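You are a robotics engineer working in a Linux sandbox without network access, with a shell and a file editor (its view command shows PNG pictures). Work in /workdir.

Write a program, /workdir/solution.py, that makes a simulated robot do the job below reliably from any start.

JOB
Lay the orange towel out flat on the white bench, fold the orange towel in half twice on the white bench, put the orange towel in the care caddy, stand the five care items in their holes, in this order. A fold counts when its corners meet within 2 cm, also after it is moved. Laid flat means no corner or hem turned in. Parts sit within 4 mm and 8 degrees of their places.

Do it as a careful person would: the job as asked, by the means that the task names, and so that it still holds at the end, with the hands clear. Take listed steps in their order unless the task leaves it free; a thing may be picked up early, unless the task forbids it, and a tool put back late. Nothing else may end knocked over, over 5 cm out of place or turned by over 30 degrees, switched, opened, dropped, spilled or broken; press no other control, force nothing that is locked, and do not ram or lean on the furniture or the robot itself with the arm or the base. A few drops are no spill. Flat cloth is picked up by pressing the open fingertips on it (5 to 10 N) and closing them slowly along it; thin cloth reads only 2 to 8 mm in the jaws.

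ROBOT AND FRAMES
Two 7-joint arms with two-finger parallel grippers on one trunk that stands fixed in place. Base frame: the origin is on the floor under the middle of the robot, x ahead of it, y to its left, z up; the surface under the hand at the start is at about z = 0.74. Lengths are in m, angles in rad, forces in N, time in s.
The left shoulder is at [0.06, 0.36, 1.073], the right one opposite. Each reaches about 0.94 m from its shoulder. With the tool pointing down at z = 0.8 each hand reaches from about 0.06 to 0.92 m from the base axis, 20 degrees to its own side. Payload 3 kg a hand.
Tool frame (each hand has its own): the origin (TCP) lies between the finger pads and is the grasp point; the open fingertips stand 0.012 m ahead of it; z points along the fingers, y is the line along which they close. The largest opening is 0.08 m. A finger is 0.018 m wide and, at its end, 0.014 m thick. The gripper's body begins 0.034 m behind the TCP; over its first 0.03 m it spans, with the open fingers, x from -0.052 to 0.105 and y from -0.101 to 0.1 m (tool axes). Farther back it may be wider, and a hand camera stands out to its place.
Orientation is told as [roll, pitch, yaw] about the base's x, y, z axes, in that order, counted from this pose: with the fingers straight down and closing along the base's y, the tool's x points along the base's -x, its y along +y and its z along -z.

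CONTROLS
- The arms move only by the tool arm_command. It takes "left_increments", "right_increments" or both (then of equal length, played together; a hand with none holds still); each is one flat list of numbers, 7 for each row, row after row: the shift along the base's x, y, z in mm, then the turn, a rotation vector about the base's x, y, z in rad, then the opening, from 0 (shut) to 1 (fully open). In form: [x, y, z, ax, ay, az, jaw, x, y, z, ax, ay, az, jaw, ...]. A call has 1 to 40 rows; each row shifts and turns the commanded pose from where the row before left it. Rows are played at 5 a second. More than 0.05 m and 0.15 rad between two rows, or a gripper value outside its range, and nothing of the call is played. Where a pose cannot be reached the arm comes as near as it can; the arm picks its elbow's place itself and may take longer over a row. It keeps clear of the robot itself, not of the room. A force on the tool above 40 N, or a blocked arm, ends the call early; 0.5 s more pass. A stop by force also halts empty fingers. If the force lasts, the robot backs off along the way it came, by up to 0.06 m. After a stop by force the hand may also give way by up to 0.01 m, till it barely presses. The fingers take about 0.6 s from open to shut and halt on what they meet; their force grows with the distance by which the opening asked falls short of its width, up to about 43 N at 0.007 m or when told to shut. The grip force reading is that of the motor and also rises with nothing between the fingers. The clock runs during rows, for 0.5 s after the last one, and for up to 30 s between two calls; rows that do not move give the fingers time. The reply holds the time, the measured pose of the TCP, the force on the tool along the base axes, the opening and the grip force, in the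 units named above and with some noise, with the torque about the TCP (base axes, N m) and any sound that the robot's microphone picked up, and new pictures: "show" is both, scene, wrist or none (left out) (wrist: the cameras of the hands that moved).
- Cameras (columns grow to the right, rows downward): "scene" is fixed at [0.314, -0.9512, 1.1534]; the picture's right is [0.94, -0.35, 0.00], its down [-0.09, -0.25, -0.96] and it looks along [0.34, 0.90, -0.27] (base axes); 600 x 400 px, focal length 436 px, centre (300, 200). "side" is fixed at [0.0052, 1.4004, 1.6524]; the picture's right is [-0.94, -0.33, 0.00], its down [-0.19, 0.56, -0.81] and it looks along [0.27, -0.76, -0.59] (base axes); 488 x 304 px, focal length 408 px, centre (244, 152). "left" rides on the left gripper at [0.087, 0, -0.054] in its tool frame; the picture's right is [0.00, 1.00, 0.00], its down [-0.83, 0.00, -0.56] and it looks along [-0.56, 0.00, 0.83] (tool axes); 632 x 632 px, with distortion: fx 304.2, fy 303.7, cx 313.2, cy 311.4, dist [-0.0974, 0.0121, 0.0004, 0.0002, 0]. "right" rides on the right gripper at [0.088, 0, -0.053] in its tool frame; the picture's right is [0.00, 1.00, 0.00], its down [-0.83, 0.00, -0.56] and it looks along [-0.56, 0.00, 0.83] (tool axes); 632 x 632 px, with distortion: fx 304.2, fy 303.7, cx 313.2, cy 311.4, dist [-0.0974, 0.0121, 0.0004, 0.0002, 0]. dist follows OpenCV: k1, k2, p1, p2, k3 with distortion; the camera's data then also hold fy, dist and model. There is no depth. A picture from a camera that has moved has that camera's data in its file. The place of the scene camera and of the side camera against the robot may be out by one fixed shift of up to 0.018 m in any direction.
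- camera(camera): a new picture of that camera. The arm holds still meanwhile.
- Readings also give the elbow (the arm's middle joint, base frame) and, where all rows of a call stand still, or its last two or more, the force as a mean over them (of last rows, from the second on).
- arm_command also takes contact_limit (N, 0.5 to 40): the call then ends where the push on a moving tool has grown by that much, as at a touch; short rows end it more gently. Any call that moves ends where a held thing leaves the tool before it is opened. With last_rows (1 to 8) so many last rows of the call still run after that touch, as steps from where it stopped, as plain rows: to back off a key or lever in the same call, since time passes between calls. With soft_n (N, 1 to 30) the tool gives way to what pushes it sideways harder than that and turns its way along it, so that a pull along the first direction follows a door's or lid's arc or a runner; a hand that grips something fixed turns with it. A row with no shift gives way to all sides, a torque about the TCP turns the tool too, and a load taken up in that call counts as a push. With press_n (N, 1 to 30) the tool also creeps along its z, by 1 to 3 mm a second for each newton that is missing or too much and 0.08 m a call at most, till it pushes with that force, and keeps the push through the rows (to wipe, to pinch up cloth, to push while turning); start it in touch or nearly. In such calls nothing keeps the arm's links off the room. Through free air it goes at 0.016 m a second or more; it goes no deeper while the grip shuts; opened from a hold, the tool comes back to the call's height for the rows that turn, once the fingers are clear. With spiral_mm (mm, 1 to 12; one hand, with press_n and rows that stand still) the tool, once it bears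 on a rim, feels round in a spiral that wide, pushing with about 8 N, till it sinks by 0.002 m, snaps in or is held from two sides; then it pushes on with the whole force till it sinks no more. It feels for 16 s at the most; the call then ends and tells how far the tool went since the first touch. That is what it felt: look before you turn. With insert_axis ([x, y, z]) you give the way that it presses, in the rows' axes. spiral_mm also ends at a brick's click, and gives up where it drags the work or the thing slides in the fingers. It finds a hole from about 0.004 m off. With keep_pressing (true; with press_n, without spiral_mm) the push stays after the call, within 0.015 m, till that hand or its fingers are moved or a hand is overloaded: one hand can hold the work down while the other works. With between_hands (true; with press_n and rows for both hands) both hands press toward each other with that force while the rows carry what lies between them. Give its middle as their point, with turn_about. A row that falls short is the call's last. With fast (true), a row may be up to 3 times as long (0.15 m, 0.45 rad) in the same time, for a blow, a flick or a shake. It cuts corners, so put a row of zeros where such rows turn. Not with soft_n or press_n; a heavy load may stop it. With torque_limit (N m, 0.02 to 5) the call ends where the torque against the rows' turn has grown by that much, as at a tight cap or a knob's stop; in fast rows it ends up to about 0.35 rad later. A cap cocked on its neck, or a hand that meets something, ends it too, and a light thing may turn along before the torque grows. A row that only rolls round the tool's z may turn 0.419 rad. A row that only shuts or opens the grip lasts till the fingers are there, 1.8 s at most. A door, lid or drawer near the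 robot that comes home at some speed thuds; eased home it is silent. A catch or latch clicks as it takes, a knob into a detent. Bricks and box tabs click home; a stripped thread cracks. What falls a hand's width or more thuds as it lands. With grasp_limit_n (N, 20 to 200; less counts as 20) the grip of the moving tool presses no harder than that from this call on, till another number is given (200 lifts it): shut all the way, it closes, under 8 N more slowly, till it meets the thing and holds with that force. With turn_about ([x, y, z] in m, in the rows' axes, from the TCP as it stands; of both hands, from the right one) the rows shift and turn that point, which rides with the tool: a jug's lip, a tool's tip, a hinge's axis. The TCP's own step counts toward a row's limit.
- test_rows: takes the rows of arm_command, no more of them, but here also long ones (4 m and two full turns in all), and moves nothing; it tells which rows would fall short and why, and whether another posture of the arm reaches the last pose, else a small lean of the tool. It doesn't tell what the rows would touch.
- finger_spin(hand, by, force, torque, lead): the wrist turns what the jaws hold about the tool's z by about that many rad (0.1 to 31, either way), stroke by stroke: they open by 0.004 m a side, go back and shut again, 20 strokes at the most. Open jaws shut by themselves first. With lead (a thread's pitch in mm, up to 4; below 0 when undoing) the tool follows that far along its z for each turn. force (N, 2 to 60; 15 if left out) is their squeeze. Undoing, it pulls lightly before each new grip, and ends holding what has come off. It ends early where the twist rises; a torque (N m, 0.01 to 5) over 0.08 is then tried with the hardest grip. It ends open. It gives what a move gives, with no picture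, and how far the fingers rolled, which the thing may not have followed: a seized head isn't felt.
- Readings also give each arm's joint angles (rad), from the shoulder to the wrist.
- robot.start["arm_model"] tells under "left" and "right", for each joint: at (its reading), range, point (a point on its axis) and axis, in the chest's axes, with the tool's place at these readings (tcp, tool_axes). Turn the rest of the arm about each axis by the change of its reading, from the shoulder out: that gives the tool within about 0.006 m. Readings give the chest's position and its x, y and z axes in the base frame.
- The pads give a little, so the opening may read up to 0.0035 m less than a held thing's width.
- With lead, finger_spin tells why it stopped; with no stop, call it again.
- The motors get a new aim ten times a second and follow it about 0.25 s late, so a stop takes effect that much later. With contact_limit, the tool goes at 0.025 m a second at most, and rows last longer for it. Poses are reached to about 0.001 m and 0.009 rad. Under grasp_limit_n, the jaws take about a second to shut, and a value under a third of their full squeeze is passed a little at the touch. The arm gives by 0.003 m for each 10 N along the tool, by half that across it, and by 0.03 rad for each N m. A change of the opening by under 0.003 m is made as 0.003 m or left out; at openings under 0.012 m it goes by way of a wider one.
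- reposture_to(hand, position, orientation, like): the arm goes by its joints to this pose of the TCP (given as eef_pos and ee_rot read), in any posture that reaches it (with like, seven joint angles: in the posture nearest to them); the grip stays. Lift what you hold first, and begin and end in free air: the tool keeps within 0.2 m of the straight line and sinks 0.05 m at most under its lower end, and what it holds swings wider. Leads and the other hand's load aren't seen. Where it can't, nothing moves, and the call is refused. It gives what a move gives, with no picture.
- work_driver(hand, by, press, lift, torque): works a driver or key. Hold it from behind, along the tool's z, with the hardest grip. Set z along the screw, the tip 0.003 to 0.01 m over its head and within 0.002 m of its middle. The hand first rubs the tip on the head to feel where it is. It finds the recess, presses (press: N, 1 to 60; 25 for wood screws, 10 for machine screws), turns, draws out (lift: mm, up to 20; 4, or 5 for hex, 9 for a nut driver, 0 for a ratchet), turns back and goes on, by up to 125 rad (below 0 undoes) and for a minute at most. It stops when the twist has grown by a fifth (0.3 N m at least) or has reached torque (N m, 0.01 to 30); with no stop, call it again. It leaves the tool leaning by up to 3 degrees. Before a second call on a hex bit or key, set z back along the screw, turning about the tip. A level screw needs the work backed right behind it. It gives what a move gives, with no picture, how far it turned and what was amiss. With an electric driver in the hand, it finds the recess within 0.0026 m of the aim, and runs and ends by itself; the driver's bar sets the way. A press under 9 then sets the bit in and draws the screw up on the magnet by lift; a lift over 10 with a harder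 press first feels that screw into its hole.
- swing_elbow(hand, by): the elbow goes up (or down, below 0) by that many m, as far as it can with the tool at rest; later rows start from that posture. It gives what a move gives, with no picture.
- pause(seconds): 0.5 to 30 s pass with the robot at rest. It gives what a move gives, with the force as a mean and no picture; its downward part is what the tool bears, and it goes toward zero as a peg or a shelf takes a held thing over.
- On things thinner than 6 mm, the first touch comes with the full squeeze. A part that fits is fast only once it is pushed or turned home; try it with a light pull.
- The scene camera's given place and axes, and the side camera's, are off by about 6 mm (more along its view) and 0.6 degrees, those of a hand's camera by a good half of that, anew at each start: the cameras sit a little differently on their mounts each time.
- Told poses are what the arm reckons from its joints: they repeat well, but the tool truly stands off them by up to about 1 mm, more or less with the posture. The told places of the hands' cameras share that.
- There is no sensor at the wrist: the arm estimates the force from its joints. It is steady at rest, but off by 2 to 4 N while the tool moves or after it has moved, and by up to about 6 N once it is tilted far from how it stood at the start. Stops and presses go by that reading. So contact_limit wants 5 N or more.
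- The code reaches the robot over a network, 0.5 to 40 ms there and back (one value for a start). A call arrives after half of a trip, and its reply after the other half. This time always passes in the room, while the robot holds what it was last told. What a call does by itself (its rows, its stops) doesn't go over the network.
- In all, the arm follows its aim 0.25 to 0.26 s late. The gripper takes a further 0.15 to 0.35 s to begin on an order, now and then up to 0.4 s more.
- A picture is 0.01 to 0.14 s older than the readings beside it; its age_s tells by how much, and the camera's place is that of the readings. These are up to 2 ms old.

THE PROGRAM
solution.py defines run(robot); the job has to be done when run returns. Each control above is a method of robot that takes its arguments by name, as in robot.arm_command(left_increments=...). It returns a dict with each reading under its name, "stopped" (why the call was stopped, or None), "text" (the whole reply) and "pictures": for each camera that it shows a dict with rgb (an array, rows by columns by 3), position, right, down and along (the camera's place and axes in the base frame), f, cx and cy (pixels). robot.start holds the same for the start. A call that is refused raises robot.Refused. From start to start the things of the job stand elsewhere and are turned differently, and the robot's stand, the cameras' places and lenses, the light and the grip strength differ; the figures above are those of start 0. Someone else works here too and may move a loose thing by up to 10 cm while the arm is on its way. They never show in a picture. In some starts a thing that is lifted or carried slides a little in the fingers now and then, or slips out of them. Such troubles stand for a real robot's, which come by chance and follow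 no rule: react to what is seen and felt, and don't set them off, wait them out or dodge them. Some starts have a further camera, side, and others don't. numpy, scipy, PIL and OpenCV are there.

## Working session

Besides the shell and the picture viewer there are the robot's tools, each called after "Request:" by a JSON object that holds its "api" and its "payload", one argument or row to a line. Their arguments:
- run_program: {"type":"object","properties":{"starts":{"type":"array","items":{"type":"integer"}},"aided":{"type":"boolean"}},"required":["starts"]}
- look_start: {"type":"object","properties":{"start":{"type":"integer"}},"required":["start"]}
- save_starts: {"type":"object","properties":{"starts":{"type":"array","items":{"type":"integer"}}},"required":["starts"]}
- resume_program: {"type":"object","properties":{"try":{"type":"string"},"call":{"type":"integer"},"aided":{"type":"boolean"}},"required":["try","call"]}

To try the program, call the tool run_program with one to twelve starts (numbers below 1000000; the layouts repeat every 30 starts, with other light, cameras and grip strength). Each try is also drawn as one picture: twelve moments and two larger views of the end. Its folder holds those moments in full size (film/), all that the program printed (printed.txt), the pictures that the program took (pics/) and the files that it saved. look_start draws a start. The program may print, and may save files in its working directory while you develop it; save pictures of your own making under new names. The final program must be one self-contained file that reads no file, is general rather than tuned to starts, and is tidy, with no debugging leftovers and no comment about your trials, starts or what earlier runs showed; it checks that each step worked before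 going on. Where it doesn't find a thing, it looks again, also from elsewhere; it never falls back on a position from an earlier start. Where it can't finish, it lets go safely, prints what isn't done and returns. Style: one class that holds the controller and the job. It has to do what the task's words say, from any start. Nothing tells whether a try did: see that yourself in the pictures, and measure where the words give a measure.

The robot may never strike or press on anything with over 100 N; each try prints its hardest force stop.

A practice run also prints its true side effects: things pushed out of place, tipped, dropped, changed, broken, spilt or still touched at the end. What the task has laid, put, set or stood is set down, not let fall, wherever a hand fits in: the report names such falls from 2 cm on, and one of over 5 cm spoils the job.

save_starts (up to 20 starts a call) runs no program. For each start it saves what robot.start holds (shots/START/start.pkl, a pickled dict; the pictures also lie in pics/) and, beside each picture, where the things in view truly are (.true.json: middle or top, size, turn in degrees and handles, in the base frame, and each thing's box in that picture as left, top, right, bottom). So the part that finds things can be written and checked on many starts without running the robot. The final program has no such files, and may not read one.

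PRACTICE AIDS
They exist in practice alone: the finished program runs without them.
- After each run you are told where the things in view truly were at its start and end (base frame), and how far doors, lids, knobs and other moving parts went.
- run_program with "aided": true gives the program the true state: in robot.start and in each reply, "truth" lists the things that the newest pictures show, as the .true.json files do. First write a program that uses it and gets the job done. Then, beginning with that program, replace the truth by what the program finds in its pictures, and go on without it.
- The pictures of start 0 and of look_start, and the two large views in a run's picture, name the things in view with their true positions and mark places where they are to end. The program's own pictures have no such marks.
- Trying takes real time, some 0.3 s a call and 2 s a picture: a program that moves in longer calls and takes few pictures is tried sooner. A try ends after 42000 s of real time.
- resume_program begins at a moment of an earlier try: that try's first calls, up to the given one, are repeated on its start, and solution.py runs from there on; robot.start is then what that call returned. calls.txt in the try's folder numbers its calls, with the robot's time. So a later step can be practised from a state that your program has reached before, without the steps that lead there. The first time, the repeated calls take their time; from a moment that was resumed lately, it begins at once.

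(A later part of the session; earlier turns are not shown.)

```bash
cd /workdir/dev; cat p3_fold.py p9_tail.py
```

```text
    # ------------------------------------------------------------------ folding and stowing

    def hem_middle(self, hand, near, far):
        """The grip at the middle of a short hem, by a picture from straight above it; None if the hem has moved."""
        hem = unit(far["apex"] - near["apex"])
        inside = -SIDE[hand] * perp(hem)
        spot = (near["apex"] + far["apex"]) / 2
        self.twist[hand], self.jaw[hand] = 0.0, PINCH_GAP
        self.travel(hand, self.aloft(hand, spot + 0.04 * inside, BENCH_Z + 0.2, self.facing(hand, spot, inside)))
        outline, ends = self.outline(self.snap(hand), spot, 0.2), []
        for corner in (near, far) if outline is not None else ():
            close = outline[np.linalg.norm(outline - corner["apex"], axis=1) < 0.03]
            if len(close):
                ends.append(close[np.abs(cross(hem, close - close[np.argmin(close @ corner["inward"])])) < 0.02])
        if len(ends) < 2:
            return None
        along = (np.percentile(ends[0] @ hem, 10) + np.percentile(ends[1] @ hem, 90)) / 2
        across = np.median(outline[np.linalg.norm(outline - spot, axis=1) < 0.04] @ inside)
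        return (along + 0.002) * hem + (across + FROM_CORNER) * inside, inside, None

    def fold_lengthwise(self, outline):
        """Both hands pinch up the towel's long middle line, so that its halves hang together, and lay it down so."""
        near_left, near_right, far_right, far_left = self.corners(outline)
        grips = {"left": self.hem_middle("left", near_left, far_left),
                 "right": self.hem_middle("right", near_right, far_right)}
        if not all(grip and self.can_pinch(h, grip) and self.hover(h, grip) for h, grip in grips.items()):
            return False
        for _ in range(3):
            self.pinch({h: grip for h, grip in grips.items() if not self.holds_cloth(h)})
            if all(self.holds_cloth(h) for h in HANDS):
                break
        else:
            return False
        end = (0.43, self.place_for_towel()[1] - FROM_CORNER)
        if not self.spread(self.apart(), TOWEL_SHORT / 2 - 0.006, end, -1):
            return False
        self.let_go(HANDS)
        return True

    @staticmethod
    def ends_of(outline):
        """The middles of the folded towel's right and left end, and its widths there."""
        along = perp(toward(wrap(np.radians(cv2.minAreaRect((outline / PIXEL).astype(np.float32))[2]), np.pi / 2)))
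        u, v = outline @ along, outline @ perp(along)
        middles, widths = [], []
        for depth in (u - u.min(), u.max() - u):
            sides = v[np.abs(depth - min(0.035, depth.max() / 2)) < 0.01]
            middle = (sides.max() + sides.min()) / 2
            end = u[(depth < depth.max() / 2) & (np.abs(v - middle) < 0.35 * np.ptp(sides))]
            middles.append((np.median(end) if len(end) else u[np.argmin(depth)]) * along + middle * perp(along))
            widths.append(np.ptp(sides))
        return *middles, widths

    def end_now(self, picture, middle, way):
        """Where a close picture shows the towel's colour to end, going that way near a point; or None."""
        steps = np.arange(-0.045, 0.04, PIXEL)
        points = middle + steps[:, None, None] * way + np.arange(-0.04, 0.04, 0.002)[:, None] * perp(way)
        pixels = self.pixels(picture, np.dstack([points, np.full(points.shape[:2], BENCH_Z + 0.003)]))
        colours = np.log(picture["rgb"][pixels[..., 1], pixels[..., 0]] + 4.0)
        cloth = np.median(colours[:10], axis=(0, 1))
        unlike = np.median(np.abs(colours - cloth).max(2), axis=1)
        end = np.argmax(np.cumsum(0.25 - np.minimum(unlike, 0.5)))
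        return middle + steps[end] * way if cloth[0] - cloth[2] > 0.44 and end < len(steps) - 5 else None

    def slide_to_edge(self, outline, layers):
        """Slides the folded towel until its right end juts over the bench's edge; the middles of its ends, or None."""
        right, left, _ = self.ends_of(outline)
        length = dist(right, left)
        for _ in range(5):
            way = unit(left - right)
            right, yaw = left - length * way, heading(-perp(way))
            right = self.end_now(self.look_down("right", right, 0.2), right, -way)
            if right is None:
                return None
            pull = (right[1] - self.right_y + OVERHANG) / way[1]
            if abs(pull) < 0.0035:
                return right, left
            spot = right + (0.06 - min(pull, 0)) * way
            self.jaw["right"] = PINCH_GAP
            self.travel("right", pose(spot, BENCH_Z + 0.07, yaw), BENCH_Z + 0.1)
            if self.go("right", pose(spot, BENCH_Z + TIP + 0.012 + LAYER * layers, yaw), step=0.02, rest=1):
                self.press(["right"], layers)
                self.go("right", self.here("right") - np.r_[(pull + 0.002 * np.sign(pull)) * way, 0, 0, 0, 0], step=0.008)
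            self.go("right", self.raised("right", 0.06), step=0.02)
            right, left, _ = self.ends_of(self.look_at_towel())
        return None

    def take_end(self, right, way, gap, thickest):
        """Takes the end that juts over the edge by its faces, with level fingers; the lower one strokes it up."""
        edge = right + (self.right_y - right[1]) / way[1] * way

        def at(out, z, lean=1.57):
            return pose(edge - (TIP + out) * way, BENCH_Z + z, heading(-perp(way)), lean * way)

        self.jaw["right"] = gap
        if not self.travel("right", at(0.05, 0.12, 1.2)):
            return False
        for out, stroke in ((0.0035, 0.0025), (0.002, 0.005), (0.002, 0.001)):
            if (self.go("right", at(0.035, gap / 2 - 0.017), step=0.03)
                    and self.go("right", at(out, gap / 2 - 0.017), step=0.008, contact_limit=8)
                    and self.go("right", at(out + stroke, gap / 2 + 0.002), step=0.006)
                    and self.play({"right": [[0, 0, -1000 * (gap - 0.012) / 8, 0, 0, 0, opening]
                                             for opening in np.linspace(gap, 0.012, 5)[1:]]})):
                self.set_jaws(["right"], 0.0)
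            if self.jaw["right"] == 0 and 0.0022 < self.width("right") < thickest:
                return True
            self.set_jaws(["right"], gap)
            self.go("right", at(0.035, 0.006), step=0.015)
        self.go("right", at(0.05, 0.15, 1.2), step=0.03)
        return False

    def fold_across(self, outline):
        """The right hand carries the right end of the strip over to the left one, which it keeps in sight."""
        ends = self.slide_to_edge(outline, 2)
        if ends is None:
            return False
        way = unit(ends[1] - ends[0])
        right, left = ends - 0.024 * perp(way)      # held nearer to its two corners, they cannot curl under
        if not self.take_end(right, way, 0.044, 0.0036):
            return False
        start = self.here("right")
        flap = (start[:2] - right) @ way + 0.015

        def carry(origin, *marks):
            return self.go("right", *(pose(origin + shift * way, BENCH_Z + z, start[5], lean * way)
                                      for shift, z, lean in marks), step=0.018, rest=1) and self.holds_cloth("right")

        if not carry(start[:2], (0.01, 0.05, 1.1), (0.035, 0.075, 0.6), (0.08, 0.105, 0.2), (0.18, 0.15, 0.0)):
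            return False
        left = self.end_now(self.snap("right"), left, way)
        if left is None or not (carry(left - flap * way, (-0.09, 0.12, -0.4), (-0.07, 0.1, -0.6), (-0.053, 0.075, -0.3))
                                and carry(left - flap * way, (-0.01, 0.045, -0.1), (0.0, 0.024, 0.0))):
            return False
        self.let_go(["right"])
        return True

    def lift_packet(self, outline):
        """Takes the twice folded towel by its fold and lifts it until its four layers hang straight."""
        ends = self.slide_to_edge(outline, 4)
        if ends is None:
            return False
        way = unit(ends[1] - ends[0])
        if not self.take_end(ends[0], way, 0.056, 0.015):
            return False
        at = self.here("right")
        self.go("right", *(pose(at[:2] + shift * way, BENCH_Z + z, at[5], lean * way)
                           for shift, z, lean in ((0.0, 0.05, 1.1), (0.04, 0.16, 0.3), (0.12, 0.26, 0.0))), step=0.02)
        return self.holds_cloth("right")

    def trail_packet(self, end, way, yaw, floor):
        """Lays the hanging packet by drawing its fold along `way` to `end`, first over something `floor` high."""
        over = ((0.28, 0.26), (0.28, 0.18 + floor))
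        down = ((0.18, 0.155 + floor), (0.1, 0.11 + floor / 2), (0.028, 0.072), (0.0, 0.055), (0.0, 0.034))
        for marks, step in ((over, 0.025), (down, 0.015)):
            self.go("right", *(self.aloft("right", end - back * way, BENCH_Z + z, yaw) for back, z in marks), step=step, rest=3)
            if not self.holds_cloth("right"):
                return False
        self.let_go(["right"])
        return True

    def straighten(self, outline):
        """Lets the packet hang, so that a corner that has flopped over falls straight, and lays it on the bench again."""
        end = np.array([outline[:, 0].mean(), self.right_y + 0.03])
        return self.lift_packet(outline) and self.trail_packet(end, np.array([0.0, -1.0]), 0.0, 0.0)

    def stow(self, outline):
        """Lifts the packet by its fold, trails it over the rack and lays it in the caddy's compartment."""
        self.look_for_caddy()
        self.park("left", far=True)
        end, along = self.caddy_point(-0.08, 0), self.caddy["along"]
        return self.lift_packet(outline) and self.trail_packet(end, -along, heading(perp(along)), RACK_Z - BENCH_Z)

    def plain(self, picture, outline, z, margin):
        """Whether the towel's top shows no hem or fold farther than `margin` inside its outline."""
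        low, high = outline.min(0) - 0.01, outline.max(0) + 0.01
        shade = np.log(self.top_down(picture, low, high, z)[..., 0].astype(np.float32) + 4)
        lines = np.abs(cv2.GaussianBlur(shade, (0, 0), 2.5) - cv2.GaussianBlur(shade, (0, 0), 1.2))
        cloth = cv2.fillPoly(np.zeros(shade.shape, np.uint8), [np.rint((outline - low)[:, ::-1] / PIXEL).astype(np.int32)], 1)
        inside = lines[PIXEL * cv2.distanceTransform(cloth, cv2.DIST_L2, 3) > margin]
        return (inside > max(0.035, 8 * np.median(inside))).sum() < 12

    def inspect(self, folds):
        """The outline of the folded towel if it has about the right size, else None; and whether its edges meet."""
        z = BENCH_Z + LAYER * 2 * folds
        self.park("left")
        picture = self.look_down("right", self.look_at_towel().mean(0), 0.3)
        outline = self.outline(picture, z=z)
        if outline is None:
            return None, False
        sides = PIXEL * np.sort(cv2.minAreaRect((outline / PIXEL).astype(np.float32))[1])
        excess, fill = sides - [TOWEL_SHORT / 2, TOWEL_LONG / folds], self.area(outline) / sides.prod()
        if np.abs(excess).max() > 0.03 or fill < 0.85:
            return None, False
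        return outline, np.abs(excess).max() < 0.018 and fill > 0.9 and self.plain(picture, outline, z, 0.026 / folds)

    def in_compartment(self, outline):
        offsets = outline - self.caddy_point(-0.03, 0)
        return max(np.abs(offsets @ self.caddy["along"]).max() - 0.01, np.abs(cross(self.caddy["along"], offsets)).max()) < 0.116

    def fold_and_stow(self):
        """Takes the towel from flat to stowed; False where a step doesn't pass its check."""
        if not self.fold_lengthwise(self.lay_flat()):
            return False
        outline, neat = self.inspect(1)
        if not neat:
            return False
        self.smooth(self.corners(outline)[2:], 2)
        if not self.fold_across(outline):
            return False
        outline, neat = self.inspect(2)
        for _ in range(2):
            if outline is not None and not neat:
                outline, neat = self.inspect(2) if self.straighten(outline) else (None, False)
        if not neat:
            return False
        self.smooth(self.corners(outline)[3:], 4)
        if not self.stow(outline):
            return False
        outline, neat = self.inspect(2)
        return neat and self.in_compartment(outline)

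    # ------------------------------------------------------------------ the job

    def withdraw(self):
        """Sets down whatever the hands still hold and takes them clear of the bench."""
        if self.caddy is not None:
            for hand in HANDS:
                if self.jaw[hand] == 0 and self.width(hand) > 0.015:
                    self.set_down(hand, 0.085)
            self.put_down()
        for hand in HANDS:
            self.park(hand, far=True)

    def run(self):
        to_do = ["lay the towel flat, fold it twice and put it in the caddy", "stand the care items in their holes"]
        try:
            self.survey()
            if not any(self.fold_and_stow() for _ in range(6)):
                raise RuntimeError("the folds did not come out neat")
            del to_do[0]
            self.stand_items()
            print("Done: the folded towel is in the caddy and the five care items stand in their holes.")
        except (RuntimeError, self.robot.Refused) as reason:
            print(f"Not done: {'; '.join(to_do)} ({reason}).")
        with suppress(self.robot.Refused):
            self.withdraw()


def run(robot):
    CaddyJob(robot).run()
```

```bash
cd /workdir/dev; cat p0_head.py p1_motion.py
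```

```text
"""Lay the orange towel flat, fold it twice, put it in the care caddy, and stand the care items in their holes."""
from collections import namedtuple
from contextlib import suppress
from itertools import combinations, permutations, product

import cv2
import numpy as np
from scipy.ndimage import gaussian_filter1d
from scipy.spatial.transform import Rotation

HANDS = ("left", "right")
OTHER = {"left": "right", "right": "left"}
SIDE = {"left": 1.0, "right": -1.0}
DOWN = np.diag([-1.0, 1.0, -1.0])       # tool axes with the fingers straight down
OPEN = 0.08                             # widest opening of the jaws
TIP = 0.012                             # fingertips ahead of the TCP
GIVE = 0.0003                           # how far the arm gives along the tool for each newton
BENCH_Z, BOARD_Z = 0.74, 0.748
CAMERA = np.array([0.087, 0.0, -0.054])  # a hand camera's place in its tool's axes
PIXEL = 0.001                           # cell of the top-down maps

TOWEL_LONG, TOWEL_SHORT = 0.392, 0.288
LAYER = 0.0015                          # thickness of the cloth
OVERHANG = 0.022                        # a folded end juts this far over the bench's edge to be taken by its faces
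FROM_CORNER, FROM_HEM = 0.017, 0.004    # a corner is pinched this far along its hem and this far inside it
FLAP = 0.018                            # so much of the cloth then stands between the fingers
PINCH_GAP = 0.036                       # opening of the jaws as they come down on cloth
HEM_SPAN, DIAGONAL_SPAN = 0.355, 0.438  # from hand to hand, with a long hem or a diagonal stretched between them
ELBOW_ROOM = 0.39                       # nearer to its shoulder than this, an arm is too folded to press gently

CADDY_SIZE = (0.316, 0.236)
CADDY_HEIGHT = 0.036
FLOOR_Z, RACK_Z = 0.744, 0.767          # the caddy's floor and the top of its rack
RACK_ALONG = (0.095, 0.155)             # near and far side of the rack, from the caddy's middle
HOLE_ALONG = 0.125

# parts: (from, to, width) up from the foot; grip: TCP under the top; hole: its place across the caddy and its width;
# mark: height of the telltale patch; low, high: that patch's log(red / green), log(blue / green) and log(brightness)
Item = namedtuple("Item", "name square parts grip hole mark low high")
ITEMS = (
    Item("green solution bottle", False, ((0, 0.062, 0.036), (0.075, 0.092, 0.0185)), 0.005, (0.0877, 0.038),
         0.085, (-1.3, -0.3, -1.4), (-0.36, -0.03, 0.4)),
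    Item("mini whitener bottle", False, ((0, 0.054, 0.027), (0.064, 0.08, 0.018)), 0.004, (0.0391, 0.0289),
         0.073, (-0.8, 0.26, -0.8), (-0.19, 0.75, 0.6)),
    Item("cedar block", True, ((0, 0.055, 0.032),), 0.006, (-0.0891, 0.0341),
         0.054, (0.25, -0.24, -0.45), (0.62, -0.03, 0.4)),
    Item("suede eraser", True, ((0.012, 0.05, 0.023), (0, 0.062, 0.022)), 0.008, (-0.0403, 0.0248),
         0.06, (0.015, -0.2, -0.2), (0.11, -0.095, 0.7)),
    Item("round dauber brush", False, ((0, 0.052, 0.0165), (0.058, 0.068, 0.021), (0.068, 0.085, 0.017)), 0.014,
         (-0.0007, 0.0189), 0.079, (-0.2, -0.3, -5.0), (0.3, 0.3, -1.15)),
)
BRUSH = ITEMS[-1]
WOOD = (0.11, -0.56, -1.1), (0.33, -0.2, 0.4)     # colour range of the brush's handle


def unit(v):
    v = np.asarray(v, float)
    return v / max(np.linalg.norm(v), 1e-9)


def dist(a, b):
    return float(np.linalg.norm(np.asarray(a) - np.asarray(b)))


def cross(a, b):
    return a[..., 0] * b[..., 1] - a[..., 1] * b[..., 0]


def perp(v):
    return np.array([-v[1], v[0]])


def heading(v):
    return float(np.arctan2(v[1], v[0]))


def toward(angle):
    return np.array([np.cos(angle), np.sin(angle)])


def wrap(angle, period=2 * np.pi):
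    return (angle + period / 2) % period - period / 2


def pose(xy, z, yaw=0.0, lean=(0.0, 0.0)):
    """A tool pose: place, the way the fingers lean (a level vector, its length in rad) and yaw."""
    return np.array([xy[0], xy[1], z, lean[0], lean[1], yaw], float)


def tilted(xy, z, yaw, tilt):
    """A pose turned about the line that the jaws close on; a positive tilt lowers the camera."""
    return pose(xy, z, yaw, tilt * toward(yaw))


def axes_of(p):
    return (Rotation.from_rotvec([p[4], -p[3], 0]) * Rotation.from_rotvec([0, 0, p[5]])).as_matrix() @ DOWN


class CaddyJob:
    def __init__(self, robot):
        self.robot = robot
        self.state = dict(robot.start)
        self.jaw = {h: min(self.width(h), OPEN) for h in HANDS}
        self.shoulder = {h: np.add(self.state["chest position"], robot.start["arm_model"][h]["point"][1])
                         for h in HANDS}
        self.mount = {h: np.zeros(3) for h in HANDS}    # true less told place of a hand camera, in its own axes
        self.twist = {h: 0.0 for h in HANDS}            # yaw of a hand less the heading of the hem that it holds
        self.near_x = self.right_y = None               # edges of the bench
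        self.caddy = None

    # ------------------------------------------------------------------ moving

    def call(self, control, **arguments):
        reply = getattr(self.robot, control)(**arguments)
        self.state.update(reply)
        return reply

    def width(self, hand):
        return self.state[hand + "_gripper_width"]

    def azimuth(self, hand, xy):
        return heading(np.asarray(xy[:2]) - self.shoulder[hand][:2])

    def middle_yaw(self, hand, xy):
        """The yaw at which the last joint stands in the middle of its range."""
        return self.azimuth(hand, xy) - SIDE[hand] * np.pi / 4

    def here(self, hand):
        place = np.array(self.state[hand + "_eef_pos"], float)
        axes = Rotation.from_euler("xyz", self.state[hand + "_ee_rot"]).as_matrix() @ DOWN
        lean = unit(axes[:2, 2]) * np.arccos(np.clip(-axes[2, 2], -1, 1))
        upright = Rotation.from_rotvec([-lean[1], lean[0], 0]).as_matrix() @ axes
        middle = self.middle_yaw(hand, place)
        return pose(place, place[2], middle + wrap(heading(-upright[:2, 0]) - middle), lean)

    def yaw_for(self, hand, xy, closing, like=None):
        """The yaw that closes the jaws along a line: of the two, the one nearer to `like`."""
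        like = self.azimuth(hand, xy) if like is None else like
        return like + wrap(heading(closing) - np.pi / 2 - like, np.pi)

    def allowed_yaw(self, hand, xy, yaw):
        middle = self.middle_yaw(hand, xy)
        return float(np.clip(yaw, middle - 2.5, middle + 2.5))

    def stretch(self, hand, xy, z, lean=0.0):
        """Distance from shoulder to wrist with the fingers leaning outward by that angle."""
        out = dist(xy[:2], self.shoulder[hand][:2]) - 0.207 * np.sin(lean) - 0.088 * np.cos(lean)
        up = z - self.shoulder[hand][2] + 0.207 * np.cos(lean) - 0.088 * np.sin(lean)
        return float(np.hypot(out, up))

    def reaches(self, hand, xy):
        """Whether the hand can stand upright on the bench there."""
        return 0.215 < self.stretch(hand, xy, BENCH_Z + TIP) < 0.708

    def aloft(self, hand, xy, z, yaw, lean=0.0):
        """A pose in the air, leaning as far as the reach needs."""
        limit = 0.675 if z > BENCH_Z + 0.06 else 0.708
        while lean < 0.7 and self.stretch(hand, xy, z, lean) > limit:
            lean += 0.02
        while lean > -0.5 and self.stretch(hand, xy, z, lean) < 0.225:
            lean -= 0.02
        return pose(xy, z, self.allowed_yaw(hand, xy, yaw), lean * toward(self.azimuth(hand, xy)))

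    def play(self, rows, **options):
        """Plays rows for one or both hands; False if a call was stopped."""
        for hand in rows:
            rows[hand] = [[*row[:6], min(row[6] / OPEN, 1.0)] for row in rows[hand]]
        for first in range(0, len(next(iter(rows.values()))), 40):
            lists = {h + "_increments": [float(v) for row in rows[h][first:first + 40] for v in row] for h in rows}
            if self.call("arm_command", **lists, **options)["stopped"]:
                return False
        return True

    def move(self, paths, step=0.045, rest=0, **options):
        """Takes hands through equally many poses each, in step; True if they all arrived."""
        rows = {h: [] for h in paths}
        at = {h: self.here(h) for h in paths}
        for goals in zip(*paths.values()):
            legs = {h: goal - at[h] for h, goal in zip(paths, goals)}
            count = max(max(np.linalg.norm(d[:3]) / step, (np.linalg.norm(d[3:5]) + abs(d[5])) / 0.14)
                        for d in legs.values())
            count = max(int(np.ceil(count)), 1)
            for h, leg in legs.items():
                for _ in range(count):
                    before, at[h] = at[h], at[h] + leg / count
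                    turn = Rotation.from_matrix(axes_of(at[h]) @ axes_of(before).T).as_rotvec()
                    rows[h].append([*(1000 * leg[:3] / count), *turn, self.jaw[h]])
        for h in paths:
            rows[h] += [[0] * 6 + [self.jaw[h]]] * rest
        return self.play(rows, **options) and all(
            dist(self.here(h)[:3], at[h][:3]) < 0.01 and dist(self.here(h)[3:], at[h][3:]) < 0.1 for h in paths)

    def go(self, hand, *poses, **options):
        return self.move({hand: poses}, **options)

    def raised(self, hand, by):
        return self.here(hand) + [0, 0, by, 0, 0, 0]

    def travel(self, hand, goal, height=BENCH_Z + 0.18):
        """Up to a safe height, across, and down to the goal."""
        start = self.here(hand)
        over = max(height, min(start[2], goal[2]))
        poses = [goal]
        if dist(start[:2], goal[:2]) > 0.03:
            poses = [np.r_[p[:2], over, p[3:]] for p in (start, goal) if p[2] < over - 0.005] + poses
        return self.go(hand, *poses)

    def set_jaws(self, hands, opening, rest=1):
        for hand in hands:
            self.jaw[hand] = opening
        self.play({hand: [[0] * 6 + [opening]] * (1 + rest) for hand in hands})

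    def reposture(self, hand, goal, like):
        """Takes an empty hand to a pose by its joints, in the posture nearest to the given one."""
        with suppress(self.robot.Refused):
            self.call("reposture_to", hand=hand, position=goal[:3].tolist(), like=[float(angle) for angle in like],
                      orientation=Rotation.from_matrix(axes_of(goal) @ DOWN).as_euler("xyz").tolist())

    def untwist(self, hand):
        """Brings the elbow back over the line from shoulder to hand if it has wandered off."""
        at, joints = self.here(hand), self.state[hand + "_joint angles"]
        azimuth = self.azimuth(hand, at)
        if abs(joints[2]) > 0.6 or joints[5] < 0:
            self.reposture(hand, at, [azimuth, -0.3, 0.0, 2.3, 0.0, 1.1, azimuth - at[5]])

    def park(self, hand, far=False):
        """Takes a hand up and to its own side, out of the other's way."""
        goal = pose((0.42, -0.52 if hand == "right" else 0.66 if far else 0.3), 1.1)
        if dist(self.here(hand), goal) > 0.03:
            self.jaw[hand] = OPEN
            self.travel(hand, goal)
            self.untwist(hand)

    # ------------------------------------------------------------------ seeing

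    def snap(self, hand):
        picture = dict(self.call("camera", camera=hand)["pictures"][hand])
        picture["axes"] = np.array([picture["right"], picture["down"], picture["along"]], float)
        picture["position"] = picture["position"] + self.mount[hand] @ picture["axes"]
        picture["lens"] = np.array([[picture["f"], 0, picture["cx"] - 0.5],
                                    [0, picture.get("fy", picture["f"]), picture["cy"] - 0.5], [0, 0, 1]])
        picture["dist"] = np.array(picture.get("dist", np.zeros(5)), float)
        return picture

    def look_down(self, hand, xy, height):
        """A picture from above, with the point in the middle of the part that the fingers leave free."""
        self.jaw[hand] = OPEN
        self.travel(hand, pose((xy[0] + 0.06, xy[1]), BENCH_Z + height - 0.03, 0.0, (-0.3, 0.0)))
        self.untwist(hand)
        return self.snap(hand)

    @staticmethod
    def project(picture, points):
        """Pixels of points in the base frame; far outside the picture for those that it cannot show."""
        local = (np.asarray(points, float) - picture["position"]) @ picture["axes"].T
        depth = np.maximum(local[..., 2], 1e-3)
        x, y = local[..., 0] / depth, local[..., 1] / depth
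        k1, k2, p1, p2, k3 = picture["dist"]
        r2 = np.minimum(x * x + y * y, 3.5)
        gain = 1 + r2 * (k1 + r2 * (k2 + r2 * k3))
        u = x * gain + 2 * p1 * x * y + p2 * (r2 + 2 * x * x)
        v = y * gain + 2 * p2 * x * y + p1 * (r2 + 2 * y * y)
        lens = picture["lens"]
        return np.stack([lens[0, 0] * u + lens[0, 2], lens[1, 1] * v + lens[1, 2]], -1)

    def pixels(self, picture, points):
        return np.clip(np.rint(self.project(picture, points)), 0, len(picture["rgb"]) - 1).astype(int)

    @staticmethod
    def sight_lines(picture, pixels):
        """Directions of pixels in the camera's axes, at unit depth."""
        flat = cv2.undistortPointsIter(np.array(pixels, float).reshape(-1, 1, 2), picture["lens"], picture["dist"],
                                       None, None, (cv2.TERM_CRITERIA_COUNT, 30, 0))[:, 0]
        return np.c_[flat, np.ones(len(flat))]

    def top_down(self, picture, low, high, z, image=None, cell=PIXEL):
        """The picture laid on a level plane between two corners: rows run along x, columns along y."""
        x, y = np.meshgrid(np.arange(low[0], high[0], cell), np.arange(low[1], high[1], cell), indexing="ij")
        pixels = self.project(picture, np.stack([x, y, np.full_like(x, z)], -1)).astype(np.float32)
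        return cv2.remap(picture["rgb"] if image is None else image, pixels[..., 0], pixels[..., 1], cv2.INTER_LINEAR)

    @staticmethod
    def balanced(picture):
        """The picture's colours as parts of the bench's white."""
        rgb = cv2.GaussianBlur(picture["rgb"], (0, 0), 0.8).astype(np.float32) + 3
        free = rgb[:380].reshape(-1, 3)
        return rgb / np.median(free[free.min(1) > np.percentile(free.min(1), 70)], axis=0)

    @staticmethod
    def largest(mask):
        count, labels, stats, _ = cv2.connectedComponentsWithStats(mask.astype(np.uint8))
        return labels == 1 + np.argmax(stats[1:, 4]) if count > 1 else np.zeros(mask.shape, bool)

    @staticmethod
    def opened(mask, size):
        disc = cv2.getStructuringElement(cv2.MORPH_ELLIPSE, (size, size))
        return cv2.morphologyEx(mask.astype(np.uint8), cv2.MORPH_OPEN, disc) > 0

    @staticmethod
    def closed(mask, size):
        disc = cv2.getStructuringElement(cv2.MORPH_ELLIPSE, (size, size))
        return cv2.morphologyEx(mask.astype(np.uint8), cv2.MORPH_CLOSE, disc) > 0

    def calibrate(self, hand, picture):
        """Finds how the camera sits on its mount from where it shows the black pads of the open fingers."""
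        value = cv2.GaussianBlur(picture["rgb"], (0, 0), 1).max(2).astype(float)
        pads = []
        for left in (110, 370):
            window = value[350:510, left:left + 160]
            dark, light = np.percentile(window, [5, 50])
            rows, columns = np.nonzero(self.largest(self.opened(window < 0.6 * dark + 0.4 * light, 5)))
            pads.append((left + columns.mean(), 350 + rows.mean(), len(rows)))
        pads = np.array(pads)
        lines = self.sight_lines(picture, pads[:, :2])
        spacing = lines[1, 0] - lines[0, 0]
        fill = pads[:, 2] / spacing ** 2 / (picture["f"] / 304.2) ** 2
        if np.abs(fill / 3400 - 1).max() > 0.1 or abs(lines[1, 1] - lines[0, 1]) > 0.02:
            return False
        self.mount[hand] = 0.094 * np.array([0.0, 0.417, 1.0]) - 0.094 * 0.945 / spacing * lines.mean(0)
        return True

    def find_bench(self, picture):
        """The near and the right edge of the bench top."""
        low = np.array([0.1, -0.85])
        view = cv2.GaussianBlur(self.top_down(picture, low, (0.8, 0.0), BENCH_Z), (0, 0), 1.5).astype(float) + 1
        value = view.mean(2)
        tint = view / value[..., None]
        pale = (value > 0.8 * np.percentile(value, 85)) & (np.ptp(tint, axis=2) < 0.35)
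        white, level = np.median(tint[pale], axis=0), np.median(value[pale])
        top = self.largest(self.opened((np.abs(tint - white).max(2) < 0.09) & (value > 0.62 * level), 15))
        across, along = top.sum(1) > 100, top.sum(0) > 100
        if not (across.any() and along.any()):
            return False
        self.near_x = low[0] + PIXEL * np.percentile(top[:, along].argmax(0), 30)
        self.right_y = low[1] + PIXEL * np.percentile(top[across].argmax(1), 30)
        return True

    def measure_edge(self):
        """The bench's right edge once more, from close by: things are taken there with little room to spare."""
        low = np.array([self.near_x + 0.2, self.right_y - 0.025])
        view = self.top_down(self.look_down("right", low + 0.025, 0.18), low, low + 0.05, BENCH_Z)
        profile = gaussian_filter1d(np.median(view.min(2), axis=0), 1.0, order=1)
        if profile.max() > 5:
            self.right_y = low[1] + PIXEL * np.argmax(profile)

    def find_caddy(self, picture):
        """Middle and direction of the caddy, from the teal that the picture shows both at its foot and at its rim."""
        low, high = np.array([self.near_x, self.right_y]), (self.near_x + 0.7, self.right_y + 1.0)
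        rgb = 150 * self.balanced(picture)
        teal = (rgb[..., 1] > 1.17 * rgb[..., 0]) & (rgb[..., 1] > 0.85 * rgb[..., 2]) & (rgb[..., 0] < 100)
        tray = self.closed(self.largest(self.opened(teal, 3)), 5) | self.opened(rgb.max(2) < 75, 3)
        tray[380:] = False
        tray = (255 * tray).astype(np.uint8)
        both = [self.top_down(picture, low, high, BENCH_Z + z, tray) > 127 for z in (0.0, CADDY_HEIGHT)]
        cells = np.argwhere(self.largest(self.opened(self.closed(both[0] & both[1], 9), 15)))
        if len(cells) < 100:
            return False
        middle, sides, angle = cv2.minAreaRect(cells.astype(np.float32))
        if np.abs(PIXEL * np.sort(sides)[::-1] - CADDY_SIZE).max() > 0.015:
            return False
        angle = wrap(np.radians(angle) + (0 if sides[0] > sides[1] else np.pi / 2), np.pi)
        self.caddy = {"middle": low + PIXEL * np.array(middle), "along": toward(angle)}
        return True

    def caddy_point(self, along, across):
        return self.caddy["middle"] + along * self.caddy["along"] + across * perp(self.caddy["along"])

    def wall_y(self):
        """How far the caddy stands out to the right."""
        return min(self.caddy_point(s * CADDY_SIZE[0] / 2, -CADDY_SIZE[1] / 2)[1] for s in (-1, 1))

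    def look_for_caddy(self):
        for dx, dy in ((0.2, 0.58), (0.25, 0.45), (0.15, 0.7), (0.3, 0.35)):
            if self.find_caddy(self.look_down("left", (self.near_x + dx, self.right_y + dy), 0.42)):
                return
        raise RuntimeError("the caddy was not found")

    def look_for_bench(self):
        if not any(self.find_bench(self.look_down("right", xy, 0.5)) for xy in ((0.5, -0.3), (0.42, -0.4), (0.55, -0.15))):
            raise RuntimeError("the bench was not found")

    def survey(self):
        """Calibrates both hand cameras over bare bench, and finds the bench and the caddy."""
        self.park("left")
        self.look_for_bench()
        for hand, across, look in (("right", 0.28, self.measure_edge), ("left", 0.6, self.look_for_caddy)):
            for dx, dy in ((0.0, 0.0), (0.02, -0.07), (0.02, 0.07)):
                self.travel(hand, tilted((self.near_x + 0.36 + dx, self.right_y + across + dy), 0.9, 0.0, -0.15))
                if self.calibrate(hand, self.snap(hand)):
                    break
            look()
            self.park(hand)
```

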